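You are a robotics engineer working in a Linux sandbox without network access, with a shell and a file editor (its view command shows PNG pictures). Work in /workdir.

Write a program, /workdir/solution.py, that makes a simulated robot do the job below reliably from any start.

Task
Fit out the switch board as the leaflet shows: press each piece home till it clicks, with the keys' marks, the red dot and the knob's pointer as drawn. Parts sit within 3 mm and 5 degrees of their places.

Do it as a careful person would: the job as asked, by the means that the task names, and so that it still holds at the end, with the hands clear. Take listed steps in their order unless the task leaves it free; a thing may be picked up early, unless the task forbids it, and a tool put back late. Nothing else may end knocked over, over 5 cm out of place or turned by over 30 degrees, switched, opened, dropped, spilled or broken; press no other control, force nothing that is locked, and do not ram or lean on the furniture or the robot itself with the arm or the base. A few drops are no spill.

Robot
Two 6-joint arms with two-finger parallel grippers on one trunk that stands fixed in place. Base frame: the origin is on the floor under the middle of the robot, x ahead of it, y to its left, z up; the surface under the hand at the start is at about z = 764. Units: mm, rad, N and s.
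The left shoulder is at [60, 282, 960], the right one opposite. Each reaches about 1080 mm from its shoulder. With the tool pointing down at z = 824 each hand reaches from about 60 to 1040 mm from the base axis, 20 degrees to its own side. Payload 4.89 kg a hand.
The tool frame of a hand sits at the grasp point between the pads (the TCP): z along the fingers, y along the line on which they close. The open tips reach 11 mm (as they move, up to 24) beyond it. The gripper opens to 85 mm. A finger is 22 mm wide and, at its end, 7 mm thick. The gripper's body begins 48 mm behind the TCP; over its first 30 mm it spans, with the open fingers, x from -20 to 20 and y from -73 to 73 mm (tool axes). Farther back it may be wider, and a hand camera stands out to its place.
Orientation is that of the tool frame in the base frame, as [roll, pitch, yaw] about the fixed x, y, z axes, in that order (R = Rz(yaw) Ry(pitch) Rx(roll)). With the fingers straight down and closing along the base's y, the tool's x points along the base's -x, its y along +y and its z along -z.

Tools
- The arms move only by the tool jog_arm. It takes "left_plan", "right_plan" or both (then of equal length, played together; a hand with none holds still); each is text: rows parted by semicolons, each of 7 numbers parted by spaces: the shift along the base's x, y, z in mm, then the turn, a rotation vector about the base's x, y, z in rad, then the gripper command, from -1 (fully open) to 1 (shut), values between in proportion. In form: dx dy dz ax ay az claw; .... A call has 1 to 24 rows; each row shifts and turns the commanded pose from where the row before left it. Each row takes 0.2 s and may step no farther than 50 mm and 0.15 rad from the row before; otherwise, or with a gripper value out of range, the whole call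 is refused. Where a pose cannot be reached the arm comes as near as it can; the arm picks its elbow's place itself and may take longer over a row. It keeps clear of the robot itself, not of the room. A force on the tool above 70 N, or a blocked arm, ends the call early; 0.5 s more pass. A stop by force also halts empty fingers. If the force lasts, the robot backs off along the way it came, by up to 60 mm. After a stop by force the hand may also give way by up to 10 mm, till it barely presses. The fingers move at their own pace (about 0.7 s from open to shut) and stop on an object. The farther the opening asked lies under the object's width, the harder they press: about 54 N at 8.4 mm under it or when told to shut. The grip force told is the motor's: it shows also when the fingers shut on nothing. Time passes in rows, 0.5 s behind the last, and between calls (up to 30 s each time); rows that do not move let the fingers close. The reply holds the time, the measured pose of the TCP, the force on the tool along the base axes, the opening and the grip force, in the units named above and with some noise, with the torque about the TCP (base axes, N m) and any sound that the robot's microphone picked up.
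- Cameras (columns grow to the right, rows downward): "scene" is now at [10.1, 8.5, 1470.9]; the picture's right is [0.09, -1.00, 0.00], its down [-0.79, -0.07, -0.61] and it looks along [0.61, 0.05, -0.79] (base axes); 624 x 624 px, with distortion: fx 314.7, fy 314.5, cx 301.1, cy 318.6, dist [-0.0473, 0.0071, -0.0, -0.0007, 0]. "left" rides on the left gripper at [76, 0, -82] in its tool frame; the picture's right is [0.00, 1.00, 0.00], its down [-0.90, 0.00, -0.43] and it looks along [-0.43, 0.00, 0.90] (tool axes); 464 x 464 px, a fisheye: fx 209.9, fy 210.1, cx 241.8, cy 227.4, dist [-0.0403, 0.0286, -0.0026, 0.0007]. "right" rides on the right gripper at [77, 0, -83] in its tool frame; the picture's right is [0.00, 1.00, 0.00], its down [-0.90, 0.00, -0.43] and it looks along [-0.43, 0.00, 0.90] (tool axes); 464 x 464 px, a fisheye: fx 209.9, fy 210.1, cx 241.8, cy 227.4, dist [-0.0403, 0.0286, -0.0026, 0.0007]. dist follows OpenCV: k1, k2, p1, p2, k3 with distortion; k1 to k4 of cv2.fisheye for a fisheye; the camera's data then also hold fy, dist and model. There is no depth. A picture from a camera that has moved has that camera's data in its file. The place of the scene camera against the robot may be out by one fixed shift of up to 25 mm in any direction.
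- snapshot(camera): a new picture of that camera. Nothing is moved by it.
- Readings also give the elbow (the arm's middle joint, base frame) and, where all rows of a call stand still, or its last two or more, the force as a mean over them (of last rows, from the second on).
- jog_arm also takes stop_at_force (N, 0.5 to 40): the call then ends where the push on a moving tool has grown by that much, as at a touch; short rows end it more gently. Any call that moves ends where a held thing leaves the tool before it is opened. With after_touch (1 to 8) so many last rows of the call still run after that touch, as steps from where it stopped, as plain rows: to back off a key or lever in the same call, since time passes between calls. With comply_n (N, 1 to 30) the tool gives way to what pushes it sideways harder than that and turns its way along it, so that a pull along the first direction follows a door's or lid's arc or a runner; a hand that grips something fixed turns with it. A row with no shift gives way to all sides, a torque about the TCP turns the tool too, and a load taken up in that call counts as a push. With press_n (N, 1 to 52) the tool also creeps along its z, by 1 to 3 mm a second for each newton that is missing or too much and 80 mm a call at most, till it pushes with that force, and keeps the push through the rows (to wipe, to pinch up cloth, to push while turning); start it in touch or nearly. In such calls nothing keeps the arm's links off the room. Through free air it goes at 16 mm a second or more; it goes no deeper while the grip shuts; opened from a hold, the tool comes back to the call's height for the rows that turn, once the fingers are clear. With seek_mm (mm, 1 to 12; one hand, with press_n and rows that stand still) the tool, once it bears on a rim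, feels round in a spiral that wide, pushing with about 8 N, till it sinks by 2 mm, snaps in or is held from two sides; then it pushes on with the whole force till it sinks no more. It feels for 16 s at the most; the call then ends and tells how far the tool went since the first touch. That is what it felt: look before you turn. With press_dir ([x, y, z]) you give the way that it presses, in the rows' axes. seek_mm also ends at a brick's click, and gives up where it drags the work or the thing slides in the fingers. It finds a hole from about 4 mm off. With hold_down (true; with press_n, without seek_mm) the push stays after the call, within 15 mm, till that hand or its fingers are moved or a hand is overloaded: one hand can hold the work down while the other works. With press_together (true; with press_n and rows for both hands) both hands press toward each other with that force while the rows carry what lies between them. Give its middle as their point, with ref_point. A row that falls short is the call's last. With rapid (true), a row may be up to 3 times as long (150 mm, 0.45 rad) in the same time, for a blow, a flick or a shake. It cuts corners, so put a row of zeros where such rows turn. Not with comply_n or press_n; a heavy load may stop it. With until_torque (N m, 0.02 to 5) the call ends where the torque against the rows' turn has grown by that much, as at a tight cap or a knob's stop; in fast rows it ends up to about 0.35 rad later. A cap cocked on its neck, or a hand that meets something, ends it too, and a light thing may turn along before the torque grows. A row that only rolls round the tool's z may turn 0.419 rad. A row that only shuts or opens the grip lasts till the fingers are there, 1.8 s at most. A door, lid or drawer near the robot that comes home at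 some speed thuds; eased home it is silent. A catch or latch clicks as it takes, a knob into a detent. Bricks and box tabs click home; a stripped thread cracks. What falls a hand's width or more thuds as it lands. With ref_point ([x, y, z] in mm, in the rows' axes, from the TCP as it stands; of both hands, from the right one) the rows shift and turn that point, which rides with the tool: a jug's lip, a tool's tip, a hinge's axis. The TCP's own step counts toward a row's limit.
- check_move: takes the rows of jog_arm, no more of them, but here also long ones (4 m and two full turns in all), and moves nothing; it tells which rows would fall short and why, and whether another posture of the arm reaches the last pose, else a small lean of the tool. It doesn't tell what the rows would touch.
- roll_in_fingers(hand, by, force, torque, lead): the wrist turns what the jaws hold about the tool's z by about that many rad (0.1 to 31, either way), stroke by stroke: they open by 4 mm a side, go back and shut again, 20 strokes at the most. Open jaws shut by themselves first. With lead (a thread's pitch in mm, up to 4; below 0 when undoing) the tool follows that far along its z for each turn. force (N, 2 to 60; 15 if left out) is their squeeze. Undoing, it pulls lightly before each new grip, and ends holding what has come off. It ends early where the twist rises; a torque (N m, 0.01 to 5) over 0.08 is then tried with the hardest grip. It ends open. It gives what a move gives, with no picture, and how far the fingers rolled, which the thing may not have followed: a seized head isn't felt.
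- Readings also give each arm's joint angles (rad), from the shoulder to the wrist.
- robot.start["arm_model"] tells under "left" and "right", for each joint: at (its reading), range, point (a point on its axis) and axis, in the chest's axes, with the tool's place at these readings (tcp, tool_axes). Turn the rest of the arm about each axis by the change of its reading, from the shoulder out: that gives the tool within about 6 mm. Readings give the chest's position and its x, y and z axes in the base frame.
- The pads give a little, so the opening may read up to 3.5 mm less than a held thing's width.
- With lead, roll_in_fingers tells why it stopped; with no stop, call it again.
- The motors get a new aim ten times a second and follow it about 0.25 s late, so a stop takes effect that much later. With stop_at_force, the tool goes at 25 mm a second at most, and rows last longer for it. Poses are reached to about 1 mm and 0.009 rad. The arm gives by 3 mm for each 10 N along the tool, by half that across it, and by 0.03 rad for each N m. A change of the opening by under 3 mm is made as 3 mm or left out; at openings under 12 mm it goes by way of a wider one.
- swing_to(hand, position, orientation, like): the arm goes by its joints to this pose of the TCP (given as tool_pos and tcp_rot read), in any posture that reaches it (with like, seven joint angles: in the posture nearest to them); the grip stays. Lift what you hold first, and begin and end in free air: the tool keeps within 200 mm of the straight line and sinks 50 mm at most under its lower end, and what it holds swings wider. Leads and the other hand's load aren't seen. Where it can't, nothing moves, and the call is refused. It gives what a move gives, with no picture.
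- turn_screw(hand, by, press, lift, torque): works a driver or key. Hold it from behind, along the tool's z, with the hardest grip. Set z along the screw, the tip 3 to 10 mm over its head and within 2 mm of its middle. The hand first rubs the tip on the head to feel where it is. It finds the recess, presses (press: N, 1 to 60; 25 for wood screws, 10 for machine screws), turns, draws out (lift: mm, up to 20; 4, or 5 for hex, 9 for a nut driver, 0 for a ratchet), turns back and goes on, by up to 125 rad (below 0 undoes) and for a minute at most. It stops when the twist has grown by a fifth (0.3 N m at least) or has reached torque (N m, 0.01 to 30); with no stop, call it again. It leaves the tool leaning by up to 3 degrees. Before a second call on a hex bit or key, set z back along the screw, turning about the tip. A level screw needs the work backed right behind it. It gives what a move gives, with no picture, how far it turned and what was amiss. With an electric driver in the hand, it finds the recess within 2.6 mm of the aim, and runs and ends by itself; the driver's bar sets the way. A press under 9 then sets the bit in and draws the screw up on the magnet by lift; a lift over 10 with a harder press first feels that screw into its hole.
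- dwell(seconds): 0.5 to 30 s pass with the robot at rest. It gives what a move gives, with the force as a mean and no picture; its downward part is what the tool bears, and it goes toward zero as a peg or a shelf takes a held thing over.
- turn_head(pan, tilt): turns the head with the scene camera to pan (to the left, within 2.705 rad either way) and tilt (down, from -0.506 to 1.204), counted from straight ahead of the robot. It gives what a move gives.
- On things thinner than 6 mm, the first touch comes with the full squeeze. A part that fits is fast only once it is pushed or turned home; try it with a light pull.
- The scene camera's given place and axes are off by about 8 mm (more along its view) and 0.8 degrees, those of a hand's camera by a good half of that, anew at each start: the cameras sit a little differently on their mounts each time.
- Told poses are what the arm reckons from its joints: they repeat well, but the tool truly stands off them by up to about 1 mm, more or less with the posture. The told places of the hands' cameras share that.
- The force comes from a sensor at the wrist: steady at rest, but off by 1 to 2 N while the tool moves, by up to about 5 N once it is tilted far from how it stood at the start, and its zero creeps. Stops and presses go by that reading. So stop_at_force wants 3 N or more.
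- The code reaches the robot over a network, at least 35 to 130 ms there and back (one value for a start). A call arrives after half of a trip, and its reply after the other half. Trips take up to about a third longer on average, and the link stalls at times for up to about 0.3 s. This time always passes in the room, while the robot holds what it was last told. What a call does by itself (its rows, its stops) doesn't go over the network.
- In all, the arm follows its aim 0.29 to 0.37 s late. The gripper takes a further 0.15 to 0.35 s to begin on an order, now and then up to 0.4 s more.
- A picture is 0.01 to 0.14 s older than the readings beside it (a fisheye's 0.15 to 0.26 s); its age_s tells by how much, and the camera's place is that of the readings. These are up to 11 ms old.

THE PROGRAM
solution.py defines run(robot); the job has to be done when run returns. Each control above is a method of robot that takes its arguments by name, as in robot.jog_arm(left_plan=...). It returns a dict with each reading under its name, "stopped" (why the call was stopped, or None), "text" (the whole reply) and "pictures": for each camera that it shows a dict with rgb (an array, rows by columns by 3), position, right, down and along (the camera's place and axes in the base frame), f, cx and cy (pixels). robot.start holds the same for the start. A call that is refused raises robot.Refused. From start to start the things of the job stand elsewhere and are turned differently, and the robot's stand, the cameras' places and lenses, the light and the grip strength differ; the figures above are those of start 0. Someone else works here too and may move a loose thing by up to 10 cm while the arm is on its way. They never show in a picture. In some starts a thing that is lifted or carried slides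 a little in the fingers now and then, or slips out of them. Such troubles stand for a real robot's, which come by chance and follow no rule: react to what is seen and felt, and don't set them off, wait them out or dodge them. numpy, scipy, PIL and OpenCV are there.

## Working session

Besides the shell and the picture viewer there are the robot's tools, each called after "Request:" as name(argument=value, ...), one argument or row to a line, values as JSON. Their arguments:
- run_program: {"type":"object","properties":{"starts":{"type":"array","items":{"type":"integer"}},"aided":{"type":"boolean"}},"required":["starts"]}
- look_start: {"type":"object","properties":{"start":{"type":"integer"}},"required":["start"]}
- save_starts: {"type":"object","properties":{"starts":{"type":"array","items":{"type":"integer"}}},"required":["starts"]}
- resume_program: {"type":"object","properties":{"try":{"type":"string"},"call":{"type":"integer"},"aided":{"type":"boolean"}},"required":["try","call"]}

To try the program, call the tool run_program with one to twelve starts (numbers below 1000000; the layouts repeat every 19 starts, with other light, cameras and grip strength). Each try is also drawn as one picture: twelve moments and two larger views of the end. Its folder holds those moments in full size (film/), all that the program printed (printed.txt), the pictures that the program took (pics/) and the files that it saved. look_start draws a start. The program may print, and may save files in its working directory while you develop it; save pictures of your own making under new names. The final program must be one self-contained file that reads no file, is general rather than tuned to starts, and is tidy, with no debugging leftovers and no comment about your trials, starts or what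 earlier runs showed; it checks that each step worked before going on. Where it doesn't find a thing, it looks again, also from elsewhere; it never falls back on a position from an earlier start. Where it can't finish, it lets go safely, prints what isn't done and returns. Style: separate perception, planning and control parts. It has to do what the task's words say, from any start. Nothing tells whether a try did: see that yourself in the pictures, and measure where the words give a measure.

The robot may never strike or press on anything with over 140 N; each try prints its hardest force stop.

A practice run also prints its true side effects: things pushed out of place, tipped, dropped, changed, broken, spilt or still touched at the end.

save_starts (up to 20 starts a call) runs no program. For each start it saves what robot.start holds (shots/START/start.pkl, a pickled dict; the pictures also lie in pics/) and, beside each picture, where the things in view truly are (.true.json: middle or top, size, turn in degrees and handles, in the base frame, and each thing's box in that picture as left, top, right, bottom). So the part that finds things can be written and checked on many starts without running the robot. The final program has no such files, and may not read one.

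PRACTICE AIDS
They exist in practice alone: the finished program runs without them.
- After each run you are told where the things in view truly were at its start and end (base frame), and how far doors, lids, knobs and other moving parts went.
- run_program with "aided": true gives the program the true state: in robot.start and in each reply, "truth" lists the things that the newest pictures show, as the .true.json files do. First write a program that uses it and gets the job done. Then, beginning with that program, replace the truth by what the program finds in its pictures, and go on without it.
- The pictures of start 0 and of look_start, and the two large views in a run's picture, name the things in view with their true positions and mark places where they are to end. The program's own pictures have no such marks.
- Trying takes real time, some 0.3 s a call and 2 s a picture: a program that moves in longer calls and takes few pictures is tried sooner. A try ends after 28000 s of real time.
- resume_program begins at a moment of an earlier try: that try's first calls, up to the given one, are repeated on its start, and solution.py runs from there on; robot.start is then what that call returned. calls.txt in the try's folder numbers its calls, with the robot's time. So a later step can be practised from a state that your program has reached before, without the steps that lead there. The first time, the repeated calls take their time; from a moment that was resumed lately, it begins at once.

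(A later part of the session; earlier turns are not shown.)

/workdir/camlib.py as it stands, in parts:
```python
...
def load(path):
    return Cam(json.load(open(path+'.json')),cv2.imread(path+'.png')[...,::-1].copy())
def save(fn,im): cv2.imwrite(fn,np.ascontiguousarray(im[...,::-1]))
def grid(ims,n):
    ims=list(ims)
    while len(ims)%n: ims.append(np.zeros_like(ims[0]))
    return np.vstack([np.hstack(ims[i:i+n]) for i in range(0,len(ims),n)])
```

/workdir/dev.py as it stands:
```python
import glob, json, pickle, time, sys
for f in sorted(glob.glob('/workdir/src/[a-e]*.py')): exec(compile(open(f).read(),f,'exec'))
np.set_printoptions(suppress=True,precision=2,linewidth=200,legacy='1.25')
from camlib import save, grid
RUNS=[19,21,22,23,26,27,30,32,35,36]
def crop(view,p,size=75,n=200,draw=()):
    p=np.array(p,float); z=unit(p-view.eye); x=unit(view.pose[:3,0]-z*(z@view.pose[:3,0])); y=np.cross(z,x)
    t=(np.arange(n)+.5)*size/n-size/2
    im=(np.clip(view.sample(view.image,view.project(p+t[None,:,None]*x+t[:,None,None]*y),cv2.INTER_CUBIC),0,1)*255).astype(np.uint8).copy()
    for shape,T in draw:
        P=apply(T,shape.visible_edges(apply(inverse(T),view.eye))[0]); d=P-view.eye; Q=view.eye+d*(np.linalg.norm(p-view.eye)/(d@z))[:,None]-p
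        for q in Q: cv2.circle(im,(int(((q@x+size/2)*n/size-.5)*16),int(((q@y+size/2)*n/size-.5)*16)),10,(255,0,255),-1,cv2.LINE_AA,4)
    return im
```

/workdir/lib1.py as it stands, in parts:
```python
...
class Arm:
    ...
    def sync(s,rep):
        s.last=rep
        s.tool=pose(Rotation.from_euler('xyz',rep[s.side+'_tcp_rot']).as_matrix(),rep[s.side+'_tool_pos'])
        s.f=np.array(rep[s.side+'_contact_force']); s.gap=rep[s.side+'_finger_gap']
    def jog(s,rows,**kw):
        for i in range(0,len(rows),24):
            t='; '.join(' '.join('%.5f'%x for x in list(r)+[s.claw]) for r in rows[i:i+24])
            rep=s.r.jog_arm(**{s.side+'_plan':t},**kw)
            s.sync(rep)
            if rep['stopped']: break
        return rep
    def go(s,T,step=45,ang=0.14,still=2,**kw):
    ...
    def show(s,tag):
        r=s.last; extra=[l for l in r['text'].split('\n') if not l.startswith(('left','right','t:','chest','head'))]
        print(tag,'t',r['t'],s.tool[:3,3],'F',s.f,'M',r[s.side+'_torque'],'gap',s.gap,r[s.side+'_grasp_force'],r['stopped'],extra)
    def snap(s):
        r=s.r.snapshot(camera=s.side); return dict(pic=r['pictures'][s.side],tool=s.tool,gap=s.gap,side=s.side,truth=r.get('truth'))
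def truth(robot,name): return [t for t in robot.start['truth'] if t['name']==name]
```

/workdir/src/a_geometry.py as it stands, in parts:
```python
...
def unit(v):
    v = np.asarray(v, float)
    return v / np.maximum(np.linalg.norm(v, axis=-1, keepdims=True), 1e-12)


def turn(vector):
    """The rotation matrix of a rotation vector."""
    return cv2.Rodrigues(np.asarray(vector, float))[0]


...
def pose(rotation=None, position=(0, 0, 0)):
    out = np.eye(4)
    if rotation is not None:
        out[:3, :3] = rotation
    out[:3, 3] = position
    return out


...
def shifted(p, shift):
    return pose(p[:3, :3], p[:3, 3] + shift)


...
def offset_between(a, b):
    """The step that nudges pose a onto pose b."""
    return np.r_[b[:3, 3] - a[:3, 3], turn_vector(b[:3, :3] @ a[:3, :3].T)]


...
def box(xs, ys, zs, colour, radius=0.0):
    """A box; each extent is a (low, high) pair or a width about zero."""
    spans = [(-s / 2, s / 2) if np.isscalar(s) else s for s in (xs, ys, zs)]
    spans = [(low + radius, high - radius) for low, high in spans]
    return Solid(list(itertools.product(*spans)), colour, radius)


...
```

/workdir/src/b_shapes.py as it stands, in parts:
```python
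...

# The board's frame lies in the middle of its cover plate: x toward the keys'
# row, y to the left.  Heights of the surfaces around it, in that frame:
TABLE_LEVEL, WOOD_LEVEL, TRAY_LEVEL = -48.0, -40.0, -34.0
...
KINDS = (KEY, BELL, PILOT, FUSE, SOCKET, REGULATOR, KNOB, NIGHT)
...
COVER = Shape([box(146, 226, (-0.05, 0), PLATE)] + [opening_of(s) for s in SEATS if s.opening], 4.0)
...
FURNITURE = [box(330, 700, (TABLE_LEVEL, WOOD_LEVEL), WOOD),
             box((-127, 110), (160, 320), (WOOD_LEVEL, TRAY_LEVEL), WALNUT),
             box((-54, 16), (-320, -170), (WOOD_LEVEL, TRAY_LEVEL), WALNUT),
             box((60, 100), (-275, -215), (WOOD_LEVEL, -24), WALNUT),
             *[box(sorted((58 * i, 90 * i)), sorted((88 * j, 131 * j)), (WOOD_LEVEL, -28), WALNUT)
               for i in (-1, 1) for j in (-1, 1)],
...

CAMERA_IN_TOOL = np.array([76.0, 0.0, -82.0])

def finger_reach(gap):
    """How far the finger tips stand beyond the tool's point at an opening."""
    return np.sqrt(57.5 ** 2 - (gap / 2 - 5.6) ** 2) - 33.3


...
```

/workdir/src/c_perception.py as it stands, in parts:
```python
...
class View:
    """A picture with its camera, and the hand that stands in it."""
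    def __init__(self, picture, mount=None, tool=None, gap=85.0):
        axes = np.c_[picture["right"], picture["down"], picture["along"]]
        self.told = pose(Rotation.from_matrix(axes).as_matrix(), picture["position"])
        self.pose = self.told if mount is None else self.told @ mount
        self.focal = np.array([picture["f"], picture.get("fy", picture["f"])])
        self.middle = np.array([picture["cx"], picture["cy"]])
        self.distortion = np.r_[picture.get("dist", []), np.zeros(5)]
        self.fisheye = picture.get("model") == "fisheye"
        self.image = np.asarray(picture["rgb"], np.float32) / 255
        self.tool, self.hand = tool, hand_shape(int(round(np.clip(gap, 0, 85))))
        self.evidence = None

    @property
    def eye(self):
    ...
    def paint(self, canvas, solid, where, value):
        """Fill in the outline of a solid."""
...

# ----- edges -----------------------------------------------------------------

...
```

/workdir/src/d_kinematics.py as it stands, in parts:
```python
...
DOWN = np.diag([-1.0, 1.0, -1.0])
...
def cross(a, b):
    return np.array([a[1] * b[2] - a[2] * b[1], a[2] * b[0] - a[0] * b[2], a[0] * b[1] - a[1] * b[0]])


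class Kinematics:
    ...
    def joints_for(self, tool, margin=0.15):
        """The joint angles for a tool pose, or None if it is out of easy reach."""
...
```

View /workdir/pics/a.png

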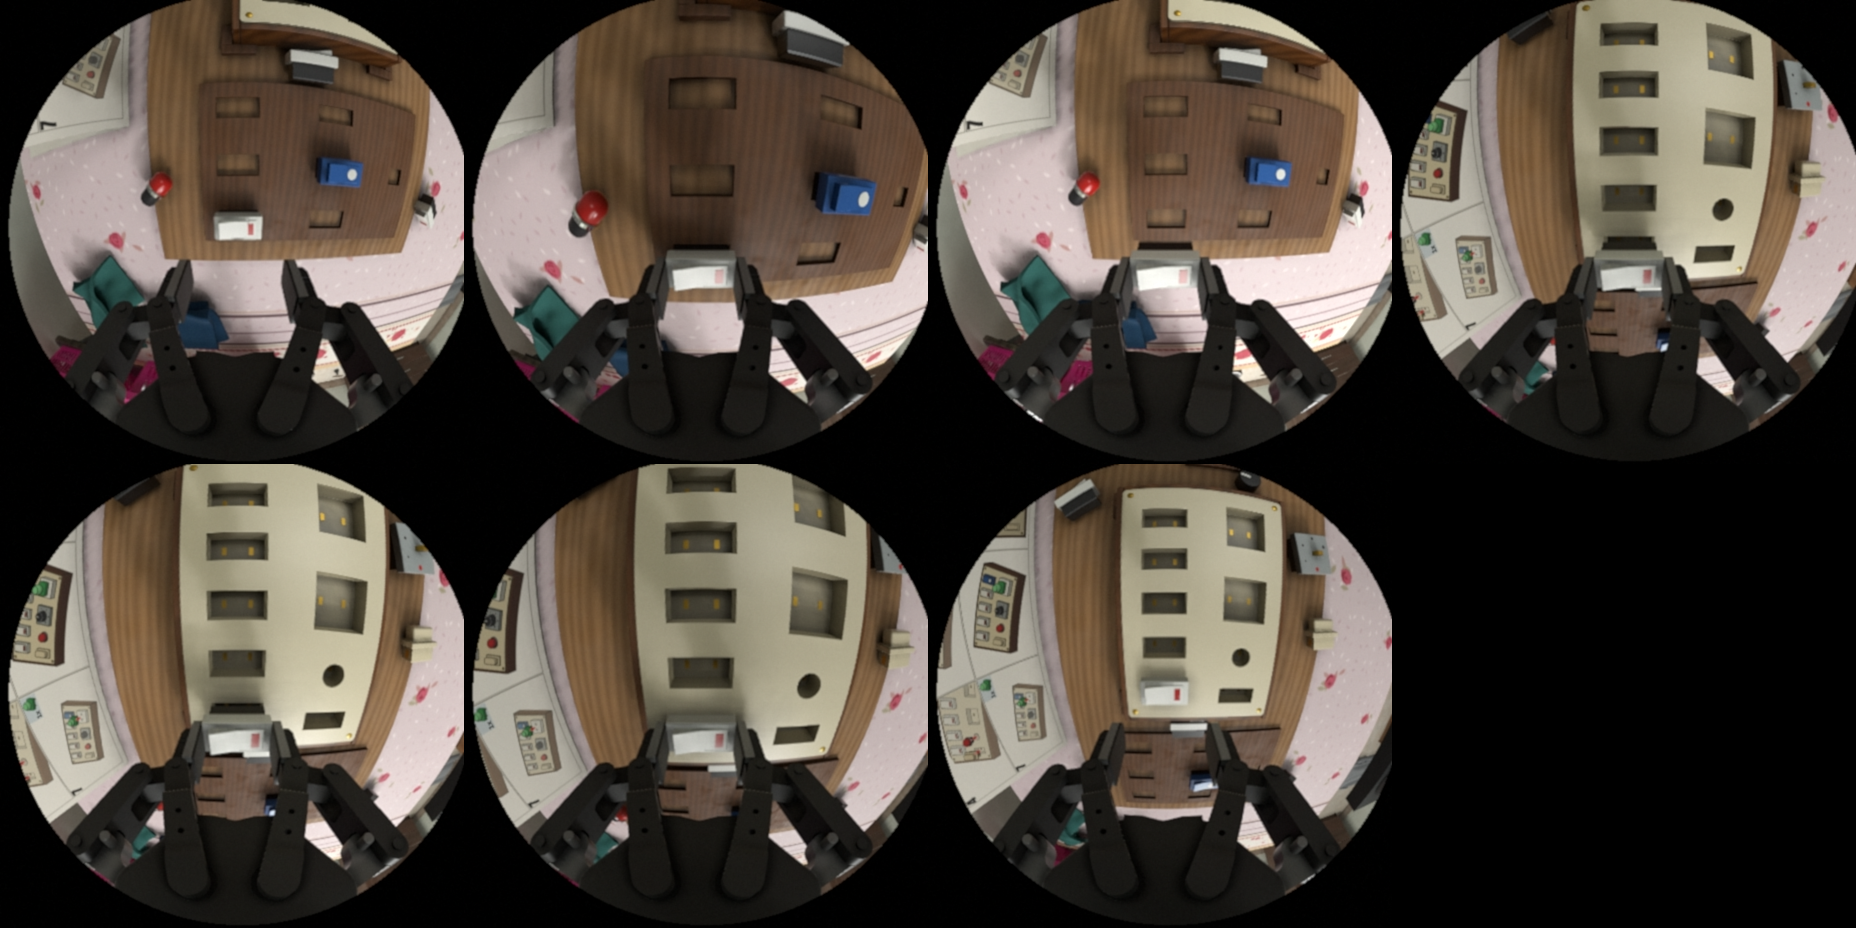

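```bash
cd /workdir
cat > ex7.py <<'EOF'
def claw_for(gap): return float(np.clip(1-gap/42.6,-1,1))
def tool_in(z,y,tip,gap):
    z=unit(z); y=unit(y); return pose(np.c_[np.cross(y,z),y,z],np.array(tip,float)-z*finger_reach(gap))
def run(robot):
    L=Arm(robot,'left'); R=Arm(robot,'right'); B=np.array(truth(robot,'switch board')[0]['centre'])+[0,0,20]
    R.go(pose(DOWN,[430,-440,1000]))
    P=pose(None,[818,315,788])
    g=tool_in(-Z,-X,[0,0,2],44)
    L.claw=claw_for(60)
    L.go(shifted(P@g,[0,0,70])); L.go(P@g); L.claw=1; L.jog([np.zeros(6)]*3); L.show('grip'); L.go(shifted(P@g,[0,0,90]))
    H=pose(turn(-X*np.pi/4),[450,0,880])
    print('ik',L.K.joints_for(H@g))
    L.go(H@g); L.show('H'); print(L.last['left_joint angles'],L.last['left_elbow'])
    for name,g2,w in (('body',tool_in(Y,X,[0,9,-12.5],38),38),('body camera inside',tool_in(Y,-X,[0,9,-12.5],38),38)):
        T=H@g2; print(name,R.K.joints_for(T),T[:3,0])
        R.claw=claw_for(w+12); R.go(T@pose(None,[0,0,-60])); R.show('pre'); R.snap(); L.snap()
        R.go(T,step=10); R.show('at'); print(offset_between(T,R.tool),R.last['right_joint angles']); R.snap(); L.snap(); robot.snapshot(camera='scene')
        R.claw=1; R.jog([np.zeros(6)]*3); R.show('closed'); L.sync(R.last); L.show('other')
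        L.claw=claw_for(56); L.jog([np.zeros(6)]*3); L.go(H@g@pose(None,[0,0,-50]),step=10); L.show('back'); L.snap(); R.snap()
        L.go(H@g,step=10); L.claw=1; L.jog([np.zeros(6)]*3); L.show('again')
        R.claw=claw_for(w+12); R.jog([np.zeros(6)]*3); R.go(T@pose(None,[0,0,-90]),step=20); R.show('back')
    R.go(pose(DOWN,[430,-440,1000]))
    S=pose(None,B+[36,80,0]); L.go(shifted(S@g,[0,0,70])); L.go(shifted(S@g,[0,0,19])); L.snap()
    L.jog([np.zeros(6)]*6,press_n=10,comply_n=3); L.show('press10')
    L.jog([np.zeros(6)]*6,press_n=45); L.show('press45')
    L.claw=claw_for(55); L.jog([np.zeros(6)]*3); L.show('open'); L.go(shifted(L.tool,[0,0,80])); L.show('up');L.snap()
EOF
cat src/a_geometry.py src/b_shapes.py src/d_kinematics.py lib1.py ex7.py > solution.py
```

```text
(no output)
```

Request:
run_program(
  starts=[0],
  aided=true,
)

```text
start 0: the program ran to its end; ended at 76 s after 48 calls; force stops 0; side effects: none; picture: runs/009_start0/film.png
truly, at the start (base frame, mm): piano switch middle [818.0, 315.0, 789.0], turned -90.0 degrees; piano switch middle [752.0, 158.0, 784.0], turned 90.0 degrees; piano switch middle [870.0, -108.0, 784.0], turned 115.0 degrees; piano switch middle [562.0, 301.0, 780.0], turned -173.0 degrees; bell push middle [723.0, 260.0, 789.0], turned -90.0 degrees; china fuse middle [588.0, 38.0, 783.0], turned 111.0 degrees; pilot lamp middle [898.0, 279.0, 785.0], turned -48.0 degrees; fan regulator middle [620.0, -53.0, 791.0], turned 12.0 degrees; two-pin socket middle [877.0, -197.0, 788.0], turned 100.0 degrees; fan knob middle [690.0, -133.0, 781.0], turned -105.0 degrees; night lamp middle [823.0, -225.0, 802.0], turned -90.0 degrees; switch board middle [743.0, 20.0, 792.0], turned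 -90.0 degrees; switch parts board middle [743.0, 20.0, 776.0], turned -90.0 degrees; rubber mallet middle [760.0, -450.0, 793.0], turned 6.0 degrees
truly, at the end (base frame, mm): piano switch middle [780.0, 100.0, 813.0], turned -90.0 degrees; piano switch middle [752.0, 158.0, 784.0], turned 90.0 degrees; piano switch middle [870.0, -108.0, 784.0], turned 115.0 degrees; piano switch middle [562.0, 301.0, 780.0], turned -173.0 degrees; bell push middle [723.0, 260.0, 789.0], turned -90.0 degrees; china fuse middle [588.0, 38.0, 783.0], turned 111.0 degrees; pilot lamp middle [898.0, 279.0, 785.0], turned -48.0 degrees; fan regulator middle [620.0, -53.0, 791.0], turned 12.0 degrees; two-pin socket middle [877.0, -197.0, 788.0], turned 100.0 degrees; fan knob middle [690.0, -133.0, 781.0], turned -105.0 degrees; night lamp middle [823.0, -225.0, 802.0], turned -90.0 degrees; switch board middle [744.0, 20.0, 792.0], turned -90.0 degrees; switch parts board middle [743.0, 20.0, 776.0], turned -90.0 degrees; switch leaflet middle [1032.0, 4.0, 897.0], turned -89.0 degrees; right tool box catch middle [738.0, -627.0, 896.0], turned to 0.0 degrees (shut 0.0, open 100.0); yellow t-shirt middle [462.0, -750.0, 786.0], its own corners (two of the hem, then the upper outer ends) [[411.0, -773.0, 767.0], [466.0, -744.0, 766.0], [494.0, -812.0, 765.0], [418.0, -635.0, 765.0]], the middle of its top edge [507.0, -715.0, 766.0], 22% lying open
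truly, parts that move: right tool box catch turns from 0 (shut) to 100 (open) degrees: 0 at the start, 0 to 0 on the way, 0 at the end
grip t 10.1 [818. 315. 812.] F [ 0.1 -0.1  0.5] M [0.03, 0.03, -0.01] gap 44.1 52.7 None []
ik [0.24 0.27 2.27 2.77 0.81 1.9 ]
H t 14.8 [449.9  17.4 896.4] F [-0.5  0.7 -1.7] M [-0.18, -0.04, -0.01] gap 44.1 52.9 None []
[0.236, 0.276, 0.0, 2.269, 2.773, 0.81, 1.897] [171.0, 386.1, 1368.9]
body [0.23 0.31 2.28 2.82 0.81 1.9 ] [0.   0.71 0.71]
pre t 19.3 [449.3 -61.4 922.7] F [ 0.5  0.1 -0.3] M [0.04, -0.04, 0.06] gap 50.3 0.1 None []
at t 21.9 [450.8 -19.  881. ] F [ 0.7 -0.7 -0.5] M [0.15, -0.02, 0.08] gap 50.3 0.0 None []
[ 0.8  -0.53  0.21  0.    0.    0.  ] [0.23, 0.314, 0.0, 2.278, 2.815, 0.81, 1.89]
closed t 24.0 [450.7 -19.1 881.2] F [ 0.5 -1.  -0.4] M [0.15, 0.01, 0.11] gap 37.8 53.9 None []
other t 24.0 [450.1  17.5 896.4] F [-0.5  0.6 -1.7] M [-0.07, -0.1, 0.05] gap 44.1 52.5 None []
back t 27.8 [449.6  51.  932.2] F [-1.4  0.1 -1.5] M [-0.12, -0.12, 0.09] gap 55.8 0.0 None []
again t 32.2 [450.5  17.3 897.5] F [-1.7  1.3 -0.8] M [-0.18, -0.1, 0.09] gap 44.1 53.1 None []
back t 36.0 [449.4 -82.6 944.2] F [ 0.5  0.  -0.7] M [0.1, -0.04, 0.06] gap 49.5 0.0 None []
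body camera inside [ 0.23  0.31  2.28  2.82  0.81 -1.25] [ 0.   -0.71 -0.71]
pre t 43.5 [449.2 -60.7 923.1] F [ 0.6 -0.7 -0.9] M [0.19, -0.02, 0.06] gap 49.5 0.1 None []
at t 45.9 [449.9 -19.1 880.5] F [ 1.2 -1.3 -1. ] M [0.26, 0.02, 0.15] gap 49.5 0.0 None []
[-0.1  -0.63 -0.29  0.    0.   -0.  ] [0.232, 0.314, 0.0, 2.281, 2.819, 0.81, -1.246]
closed t 47.9 [450.4 -19.4 880.7] F [ 3.3 -1.2 -0.1] M [-0.12, -0.05, -0.02] gap 37.8 53.6 None []
other t 47.9 [450.3  17.3 897.1] F [-3.5  1.3 -1.7] M [0.07, -0.01, 0.06] gap 44.1 53.2 None []
back t 51.8 [449.8  51.4 932.1] F [-0.9  0.5 -1.8] M [-0.19, -0.08, 0.01] gap 55.8 0.0 None []
again t 56.2 [449.5  17.1 896.9] F [-0.9  0.2 -1.1] M [0.16, -0.15, -0.25] gap 44.1 53.9 None []
back t 60.0 [450.1 -82.2 944.3] F [ 1.4 -0.4 -0.7] M [0.12, 0.06, 0.14] gap 49.5 0.1 None []
press10 t 70.3 [779.   99.9 837.9] F [-1.8  0.2  6.4] M [0.01, 0.03, -0.01] gap 44.1 53.4 None []
press45 t 72.2 [778.9  99.6 836.6] F [-11.9   4.   45.2] M [0.1, 0.35, -0.04] gap 44.1 54.2 None ['heard: snap']
open t 74.7 [779.5  99.6 836.8] F [-0.1  0.1  0. ] M [0.0, 0.0, -0.01] gap 55.0 0.1 None []
up t 76.2 [779.1  99.8 893.5] F [ 0.3  0.3 -0.3] M [-0.04, 0.05, 0.0] gap 55.0 0.1 None []
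```

```bash
cd /workdir && python3 -c "
from camlib import *; import glob
fs=[f for f in sorted(glob.glob('runs/009_start0/pics/*.png'))[3:]]
print(fs)
ims=[cv2.imread(f)[...,::-1] for f in fs]
ims=[i if i.shape[0]==464 else cv2.resize(i[230:462,210:442],(464,464),interpolation=cv2.INTER_CUBIC) for i in ims]
save('pics/a.png',grid(ims[:12],4))"
```

```text
['runs/009_start0/pics/010_right.png', 'runs/009_start0/pics/011_left.png', 'runs/009_start0/pics/014_right.png', 'runs/009_start0/pics/015_left.png', 'runs/009_start0/pics/016_scene.png', 'runs/009_start0/pics/021_left.png', 'runs/009_start0/pics/022_right.png', 'runs/009_start0/pics/031_right.png', 'runs/009_start0/pics/032_left.png', 'runs/009_start0/pics/034_right.png', 'runs/009_start0/pics/035_left.png', 'runs/009_start0/pics/036_scene.png', 'runs/009_start0/pics/041_left.png', 'runs/009_start0/pics/042_right.png', 'runs/009_start0/pics/052_left.png', 'runs/009_start0/pics/059_left.png']
```

View /workdir/pics/a.png

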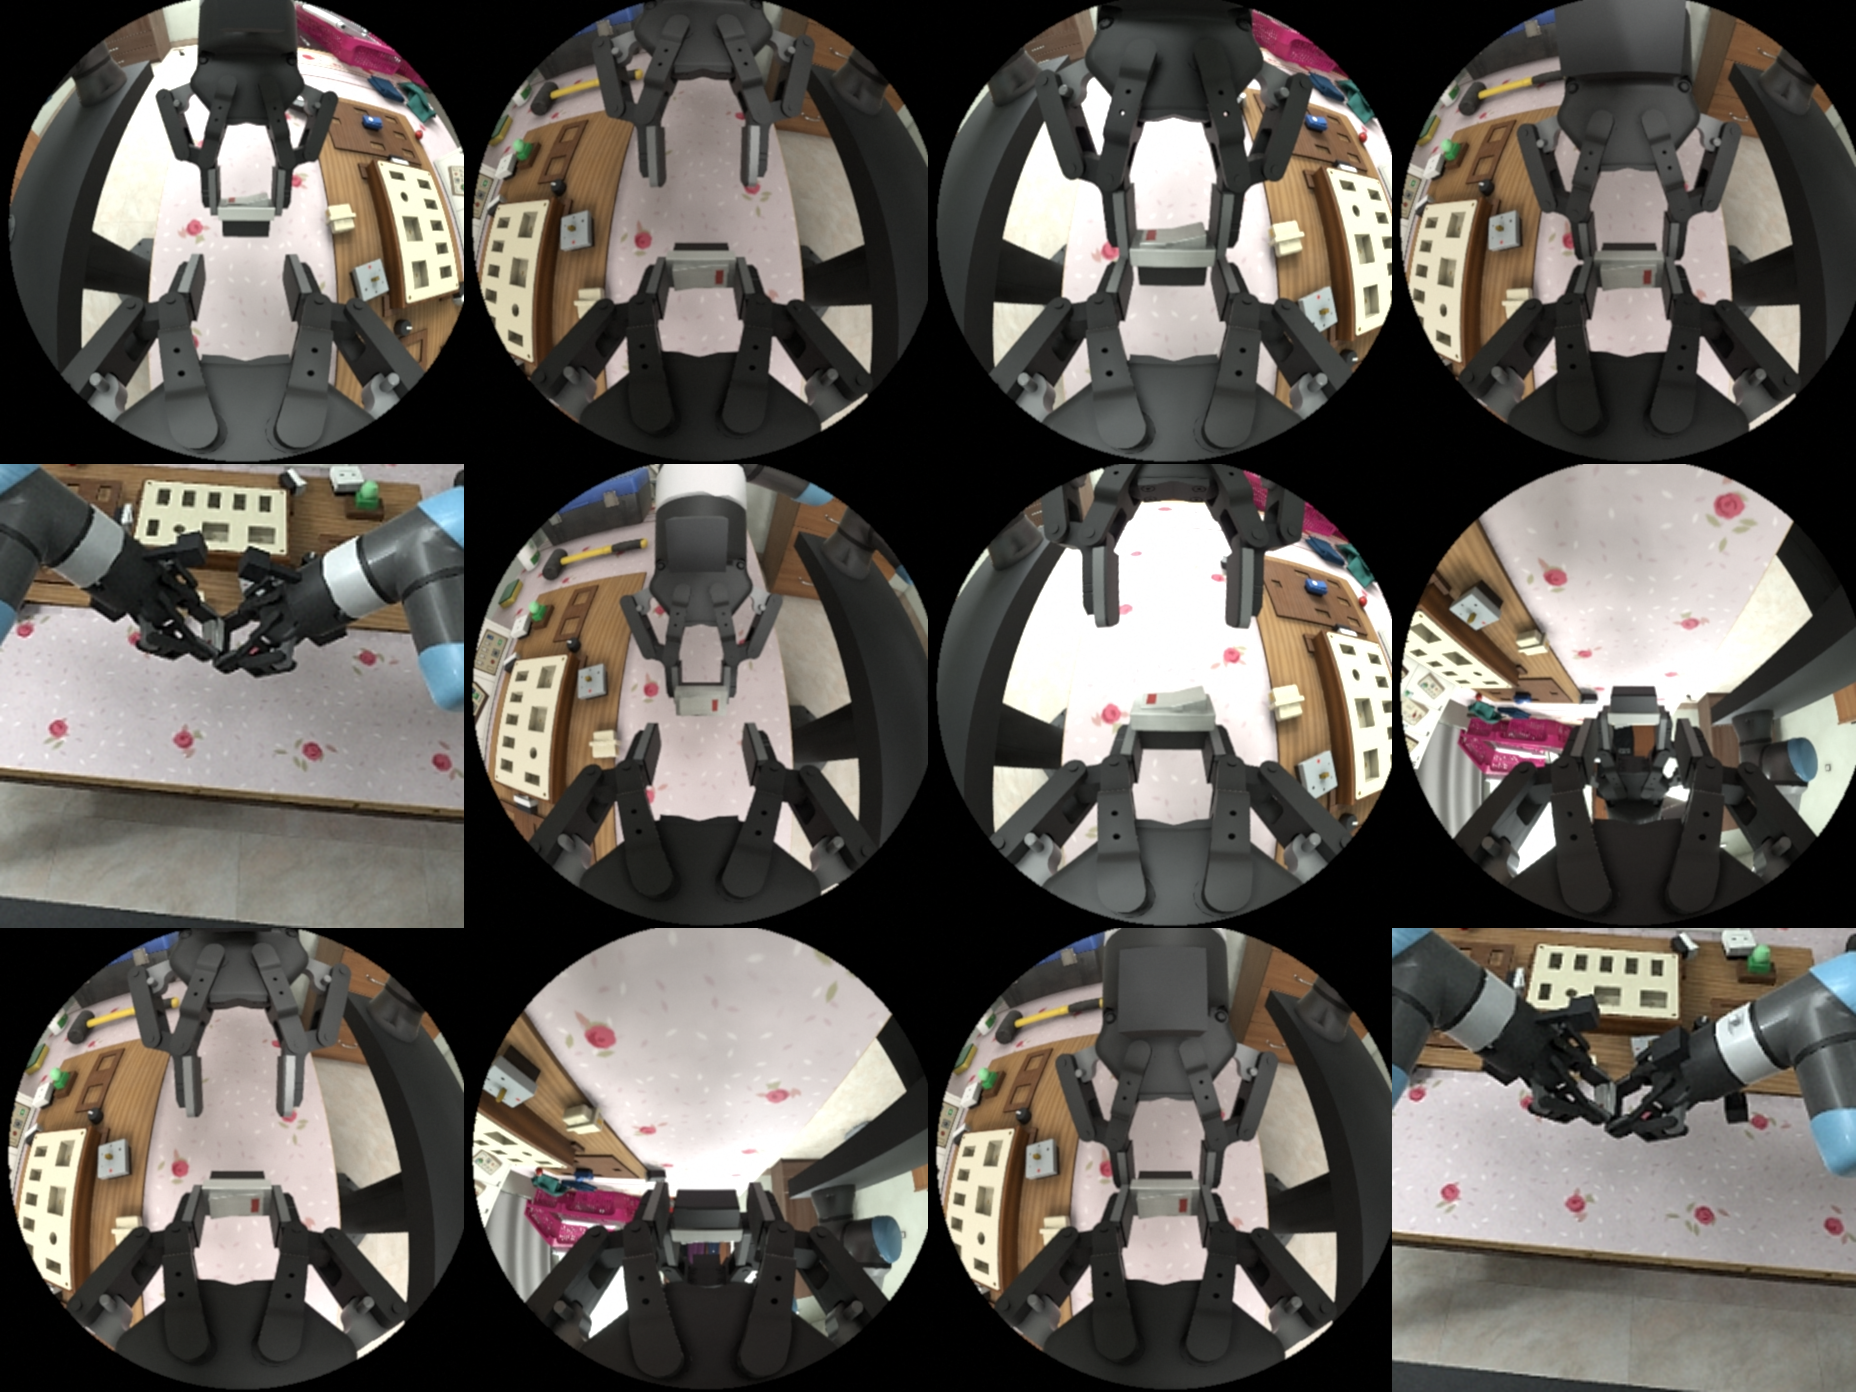

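```bash
cd /workdir
cat > t_palette.py <<'EOF'
from dev import *
data,poses=pickle.load(open('colours.pkl','rb'))
names='WHITE DARK BLUE CREAM RED CHROME GREY BRASS GREEN MINT WOOD WALNUT CLOTH PLATE PIT'.split()
W=np.array([.43,.33,.23])
for c,n in enumerate(names):
    P=[d[4]*W/d[3] for d in data if d[2]==c]
    if not P: print(n,'none'); continue
    P=np.vstack(P); l=np.log(P+.04); f=np.c_[l[:,0]-l[:,1],l[:,2]-l[:,1],l.mean(1)]
    qs=np.percentile(f[:,2],[1.5,10,30,70,90,98.5]); A=[]
    for q in qs:
        i=np.argsort(np.abs(f[:,2]-q))[:max(30,len(f)//30)]; A.append(np.median(P[i],0))
    A=np.array(A); la=np.log(A+.04); fa=np.c_[la[:,0]-la[:,1],la[:,2]-la[:,1],la.mean(1)]
    r=np.c_[[f[:,k]-np.interp(f[:,2],fa[:,2],fa[:,k]) for k in (0,1)]].T
    print(n,len(P),[tuple(int(x) for x in a*255) for a in A],np.percentile(np.abs(r),68,axis=0).round(3),np.percentile(np.abs(r),95,axis=0).round(3))
for s in RUNS:
    log=pickle.load(open(f'runs/007_start{s}/log.pkl','rb'))
    T={t['name']:t for v in log['views'] for t in v['truth']}; B=np.array(T['switch board']['centre'])
    print(s,[(k[:10],(np.array(t['centre'])-B*[1,1,0]).astype(int).tolist(),t.get('size'),t.get('yaw')) for k,t in T.items() if k in('switch leaflet','rubber mallet')], [k for k in T if k not in [q.name for q in KINDS]] if s==19 else '')
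EOF
python3 t_palette.py
```

```text
WHITE 15496 [(56, 52, 45), (80, 76, 68), (141, 140, 131), (186, 187, 180), (201, 203, 197), (226, 227, 223)] [0.01 0.02] [0.04 0.04]
DARK 23946 [(4, 2, 1), (10, 6, 4), (21, 16, 12), (39, 39, 38), (53, 52, 51), (81, 79, 77)] [0.06 0.06] [0.16 0.2 ]
BLUE 3069 [(10, 16, 27), (16, 25, 41), (26, 41, 68), (50, 82, 131), (93, 112, 145), (122, 140, 173)] [0.11 0.06] [0.24 0.16]
CREAM 3675 [(53, 44, 30), (80, 68, 49), (154, 146, 123), (184, 176, 149), (195, 188, 164), (212, 202, 177)] [0.01 0.02] [0.04 0.07]
RED 3320 [(54, 11, 4), (74, 16, 11), (112, 26, 21), (138, 38, 33), (146, 63, 60), (190, 113, 110)] [0.16 0.05] [0.45 0.12]
CHROME 564 [(33, 20, 7), (42, 30, 17), (75, 58, 43), (105, 99, 92), (130, 122, 115), (181, 173, 169)] [0.07 0.08] [0.19 0.21]
GREY 3581 [(44, 40, 34), (65, 63, 57), (101, 103, 100), (125, 129, 127), (137, 141, 139), (147, 151, 150)] [0.01 0.02] [0.05 0.04]
BRASS 1577 [(46, 31, 6), (61, 43, 16), (72, 58, 25), (103, 83, 47), (144, 123, 65), (178, 162, 88)] [0.06 0.2 ] [0.12 0.36]
GREEN 2501 [(17, 34, 13), (22, 48, 21), (33, 73, 36), (51, 118, 65), (61, 130, 74), (69, 143, 83)] [0.13 0.04] [0.45 0.13]
MINT 2273 [(50, 68, 43), (62, 90, 57), (81, 125, 84), (106, 160, 112), (119, 176, 125), (144, 198, 151)] [0.04 0.02] [0.12 0.05]
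WOOD 26850 [(69, 53, 36), (86, 66, 45), (101, 77, 53), (118, 90, 63), (128, 100, 71), (140, 111, 81)] [0.02 0.03] [0.04 0.08]
WALNUT 26850 [(30, 17, 6), (48, 31, 18), (73, 52, 37), (90, 67, 51), (102, 78, 61), (114, 89, 72)] [0.04 0.06] [0.09 0.14]
CLOTH 26850 [(117, 103, 101), (136, 124, 122), (156, 144, 143), (180, 167, 166), (196, 182, 182), (211, 196, 196)] [0.01 0.02] [0.03 0.04]
PLATE 26850 [(141, 134, 111), (155, 149, 125), (171, 164, 139), (192, 185, 159), (209, 202, 177), (226, 217, 192)] [0.01 0.02] [0.03 0.04]
PIT 26850 [(37, 34, 23), (49, 46, 34), (64, 60, 46), (89, 84, 68), (116, 111, 92), (144, 136, 114)] [0.02 0.04] [0.05 0.1 ]
19 [('switch lea', [289, -16, 897], [420.0, 193.0, 265.0], -89.0), ('rubber mal', [17, -470, 793], [319.0, 101.0, 58.0], 6.0)] ['switch board', 'switch parts board', 'switch leaflet', 'right tool box catch', 'yellow t-shirt', 'blue cloth', 'teal cloth', 'rubber mallet', 'sponge', 'spray bottle trigger']
21 [('switch lea', [296, 25, 897], [420.0, 193.0, 265.0], -89.0), ('rubber mal', [17, -470, 793], [319.0, 101.0, 58.0], 6.0)] 
22 [('switch lea', [296, -4, 897], [420.0, 193.0, 265.0], -92.0), ('rubber mal', [17, -470, 793], [319.0, 101.0, 58.0], 6.0)] 
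23 [('switch lea', [289, 108, 897], [420.0, 193.0, 265.0], -88.0), ('rubber mal', [17, -470, 793], [319.0, 101.0, 58.0], 6.0)] 
26 [('switch lea', [303, 38, 897], [420.0, 193.0, 265.0], -90.0), ('rubber mal', [17, -470, 793], [319.0, 101.0, 58.0], 6.0)] 
27 [('switch lea', [295, 27, 897], [420.0, 193.0, 265.0], -88.0), ('rubber mal', [17, -470, 793], [319.0, 101.0, 58.0], 6.0)] 
30 [('switch lea', [289, 12, 897], [420.0, 193.0, 265.0], -89.0), ('rubber mal', [17, -470, 793], [319.0, 101.0, 58.0], 6.0)] 
32 [('switch lea', [301, 44, 897], [420.0, 193.0, 265.0], -89.0), ('rubber mal', [17, -470, 793], [319.0, 101.0, 58.0], 6.0)] 
35 [('switch lea', [290, -76, 897], [420.0, 193.0, 265.0], -87.0), ('rubber mal', [17, -470, 793], [319.0, 101.0, 58.0], 6.0)] 
36 [('switch lea', [287, 30, 897], [420.0, 193.0, 265.0], -90.0), ('rubber mal', [17, -470, 793], [319.0, 101.0, 58.0], 6.0)] 
```

```bash
cd /workdir && python3 - <<'EOF'
import re
s=open('src/b_shapes.py').read()
s=s.replace('''# The board's frame lies''','''# How each colour looks from deep shade to full light, and how much its two hue values scatter.
PALETTE = {
    WHITE: (0.016, 0.022, [(56, 52, 45), (80, 76, 68), (141, 140, 131), (186, 187, 180), (240, 241, 237)]),
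    DARK: (0.045, 0.05, [(4, 2, 1), (10, 6, 4), (21, 17, 14), (39, 39, 38), (81, 79, 77)]),
    BLUE: (0.11, 0.07, [(10, 16, 27), (26, 41, 68), (50, 82, 131), (93, 112, 145), (122, 140, 173)]),
    CREAM: (0.016, 0.025, [(53, 44, 30), (80, 68, 49), (154, 146, 123), (184, 176, 149), (222, 212, 186)]),
    RED: (0.2, 0.06, [(54, 11, 4), (112, 26, 21), (138, 38, 33), (146, 63, 60), (190, 113, 110)]),
    CHROME: (0.08, 0.09, [(33, 20, 7), (75, 58, 43), (105, 99, 92), (181, 173, 169)]),
    GREY: (0.018, 0.02, [(44, 40, 34), (65, 63, 57), (101, 103, 100), (125, 129, 127), (155, 159, 158)]),
    BRASS: (0.06, 0.18, [(46, 31, 6), (72, 58, 25), (144, 123, 65), (178, 162, 88)]),
    GREEN: (0.14, 0.055, [(17, 34, 13), (33, 73, 36), (51, 118, 65), (72, 150, 87)]),
    MINT: (0.05, 0.03, [(50, 68, 43), (81, 125, 84), (106, 160, 112), (144, 198, 151)]),
    WOOD: (0.022, 0.035, [(50, 36, 22), (69, 53, 36), (101, 77, 53), (140, 111, 81)]),
    WALNUT: (0.04, 0.06, [(30, 17, 6), (48, 31, 18), (73, 52, 37), (114, 89, 72)]),
    CLOTH: (0.015, 0.02, [(90, 78, 76), (136, 124, 122), (180, 167, 166), (220, 206, 206)]),
    PLATE: (0.014, 0.02, [(115, 108, 88), (171, 164, 139), (226, 217, 192)]),
    PIT: (0.025, 0.045, [(30, 27, 18), (64, 60, 46), (144, 136, 114)])}
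MIDDLE_TONES = {WOOD: (110, 84, 59), WALNUT: (84, 61, 46), CLOTH: (171, 158, 156), PLATE: (184, 178, 150)}

# The board's frame lies''')
open('src/b_shapes.py','w').write(s)

s=open('src/c_perception.py').read()
s=s.replace('''        self.evidence = None

''','''        self.evidence = None

''')
s=s.replace('''# ----- edges ---''','''# ----- colours ---------------------------------------------------------------

def tone_and_hue(rgb):
    red, green, blue = np.moveaxis(np.log(np.minimum(rgb, 1) + np.float32(0.04)), -1, 0)
    return (red + green + blue) / 3, red - green, blue - green


def colour_chances(image, gain):
    """For each colour of the palette, how well it explains each pixel."""
    tone, warmth, blueness = tone_and_hue(image)
    tones = np.linspace(-3.3, 0.1, 86)
    index = np.rint((tone - tones[0]) / (tones[1] - tones[0])).astype(np.intp)
    grain = (0.003 / np.exp(tones)) ** 2
    chances = np.empty((len(PALETTE), *tone.shape), np.float32)
    for colour, (scatter_w, scatter_b, shades) in PALETTE.items():
        shades = ndimage.zoom(np.array(shades) / 255, (4, 1), order=1)
        known, known_w, known_b = tone_and_hue(shades * gain)
        beyond = np.maximum(np.maximum(known[0] - tones, tones - known[-1]), 0)
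        spread_w, spread_b = np.sqrt(scatter_w ** 2 + grain), np.sqrt(scatter_b ** 2 + grain)
        peak = np.exp(-(beyond / 0.25) ** 2) / (spread_w * spread_b * (known[-1] - known[0] + 0.5))
        table = np.float32([np.interp(tones, known, known_w), np.interp(tones, known, known_b),
                            spread_w, spread_b, peak])[:, index]
        misfit = ((warmth - table[0]) / table[2]) ** 2 + ((blueness - table[1]) / table[3]) ** 2
        chances[colour] = table[4] / (1 + misfit / 6) ** 4
    return chances


def weigh_colours(view, board):
    """Note in a view how much better each part's colour explains each pixel than the bare table does."""
    labels = np.full(view.image.shape[:2], CLOTH, np.uint8)
    near = np.zeros_like(labels)
    view.paint(near, TABLE_TOP, board, 1)
    for solid in FURNITURE + COVER.solids:
        view.paint(labels, solid, board, int(solid.colour))
    gains, weights = [], []
    for colour, middle in MIDDLE_TONES.items():
        pixels = view.image[(labels == colour) & (near * view.clear > 0)][::7]
        if len(pixels) > 20:
            median = np.median(pixels, axis=0)
            gains.append(np.log((median + 1e-3) * 255 / middle))
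            weights.append(min(len(pixels), 1000) * (3 if colour == WOOD else 1) * (1 if median.max() < 0.95 else 0.01))
    gain = np.exp(np.average(gains, axis=0, weights=weights)) if gains else np.ones(3)
    chances = colour_chances(cv2.GaussianBlur(view.image, (0, 0), 0.6), gain)
    ground = np.zeros(labels.shape, np.float32)
    for colour in range(WOOD, len(PALETTE)):
        possible = (labels == colour) | ((labels == WALNUT) & (colour == WOOD))
        ground = np.maximum(ground, chances[colour] * cv2.dilate(possible.astype(np.uint8), np.ones((7, 7), np.uint8)))
    view.evidence = np.clip(np.log((chances[:WOOD] + 1.5) / (ground + 3)), -2, 2).astype(np.float16) * view.field


# ----- edges ---''')
open('src/c_perception.py','w').write(s)
s=open('src/b_shapes.py').read()
s=s.replace('''CAMERA_IN_TOOL =''','''TABLE_TOP = box((-380, 180), 760, (TABLE_LEVEL - 20, TABLE_LEVEL), CLOTH)

CAMERA_IN_TOOL =''')
open('src/b_shapes.py','w').write(s)
EOF
cat > t_col.py <<'EOF'
from dev import *
cal=pickle.load(open('calib.pkl','rb')); ims=[]
pal=np.array([(255,255,255),(120,0,160),(0,90,255),(255,200,90),(255,0,0),(0,0,0),(0,220,220),(255,255,0),(0,160,0),(130,255,130)])
for s,i in ((19,6),(21,16),(23,7),(27,15)):
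    log=pickle.load(open(f'runs/007_start{s}/log.pkl','rb')); board=cal[s]['bleft']
    v=log['views'][i]; V=View(v['pic'],cal[s][v['side']],v['tool'],v['gap']); t=time.time(); weigh_colours(V,board); print(time.time()-t)
    e=V.evidence.astype(np.float32); e[CHROME]=-2
    ims+=[(V.image*255).astype(np.uint8),(pal[e.argmax(0)]*np.clip(e.max(0)/2,0,1)[...,None]).astype(np.uint8)]
save('pics/a.png',grid(ims,4))
EOF
python3 t_col.py
```

```text
0.11295938491821289
0.09434628486633301
0.08354496955871582
0.08718752861022949
```

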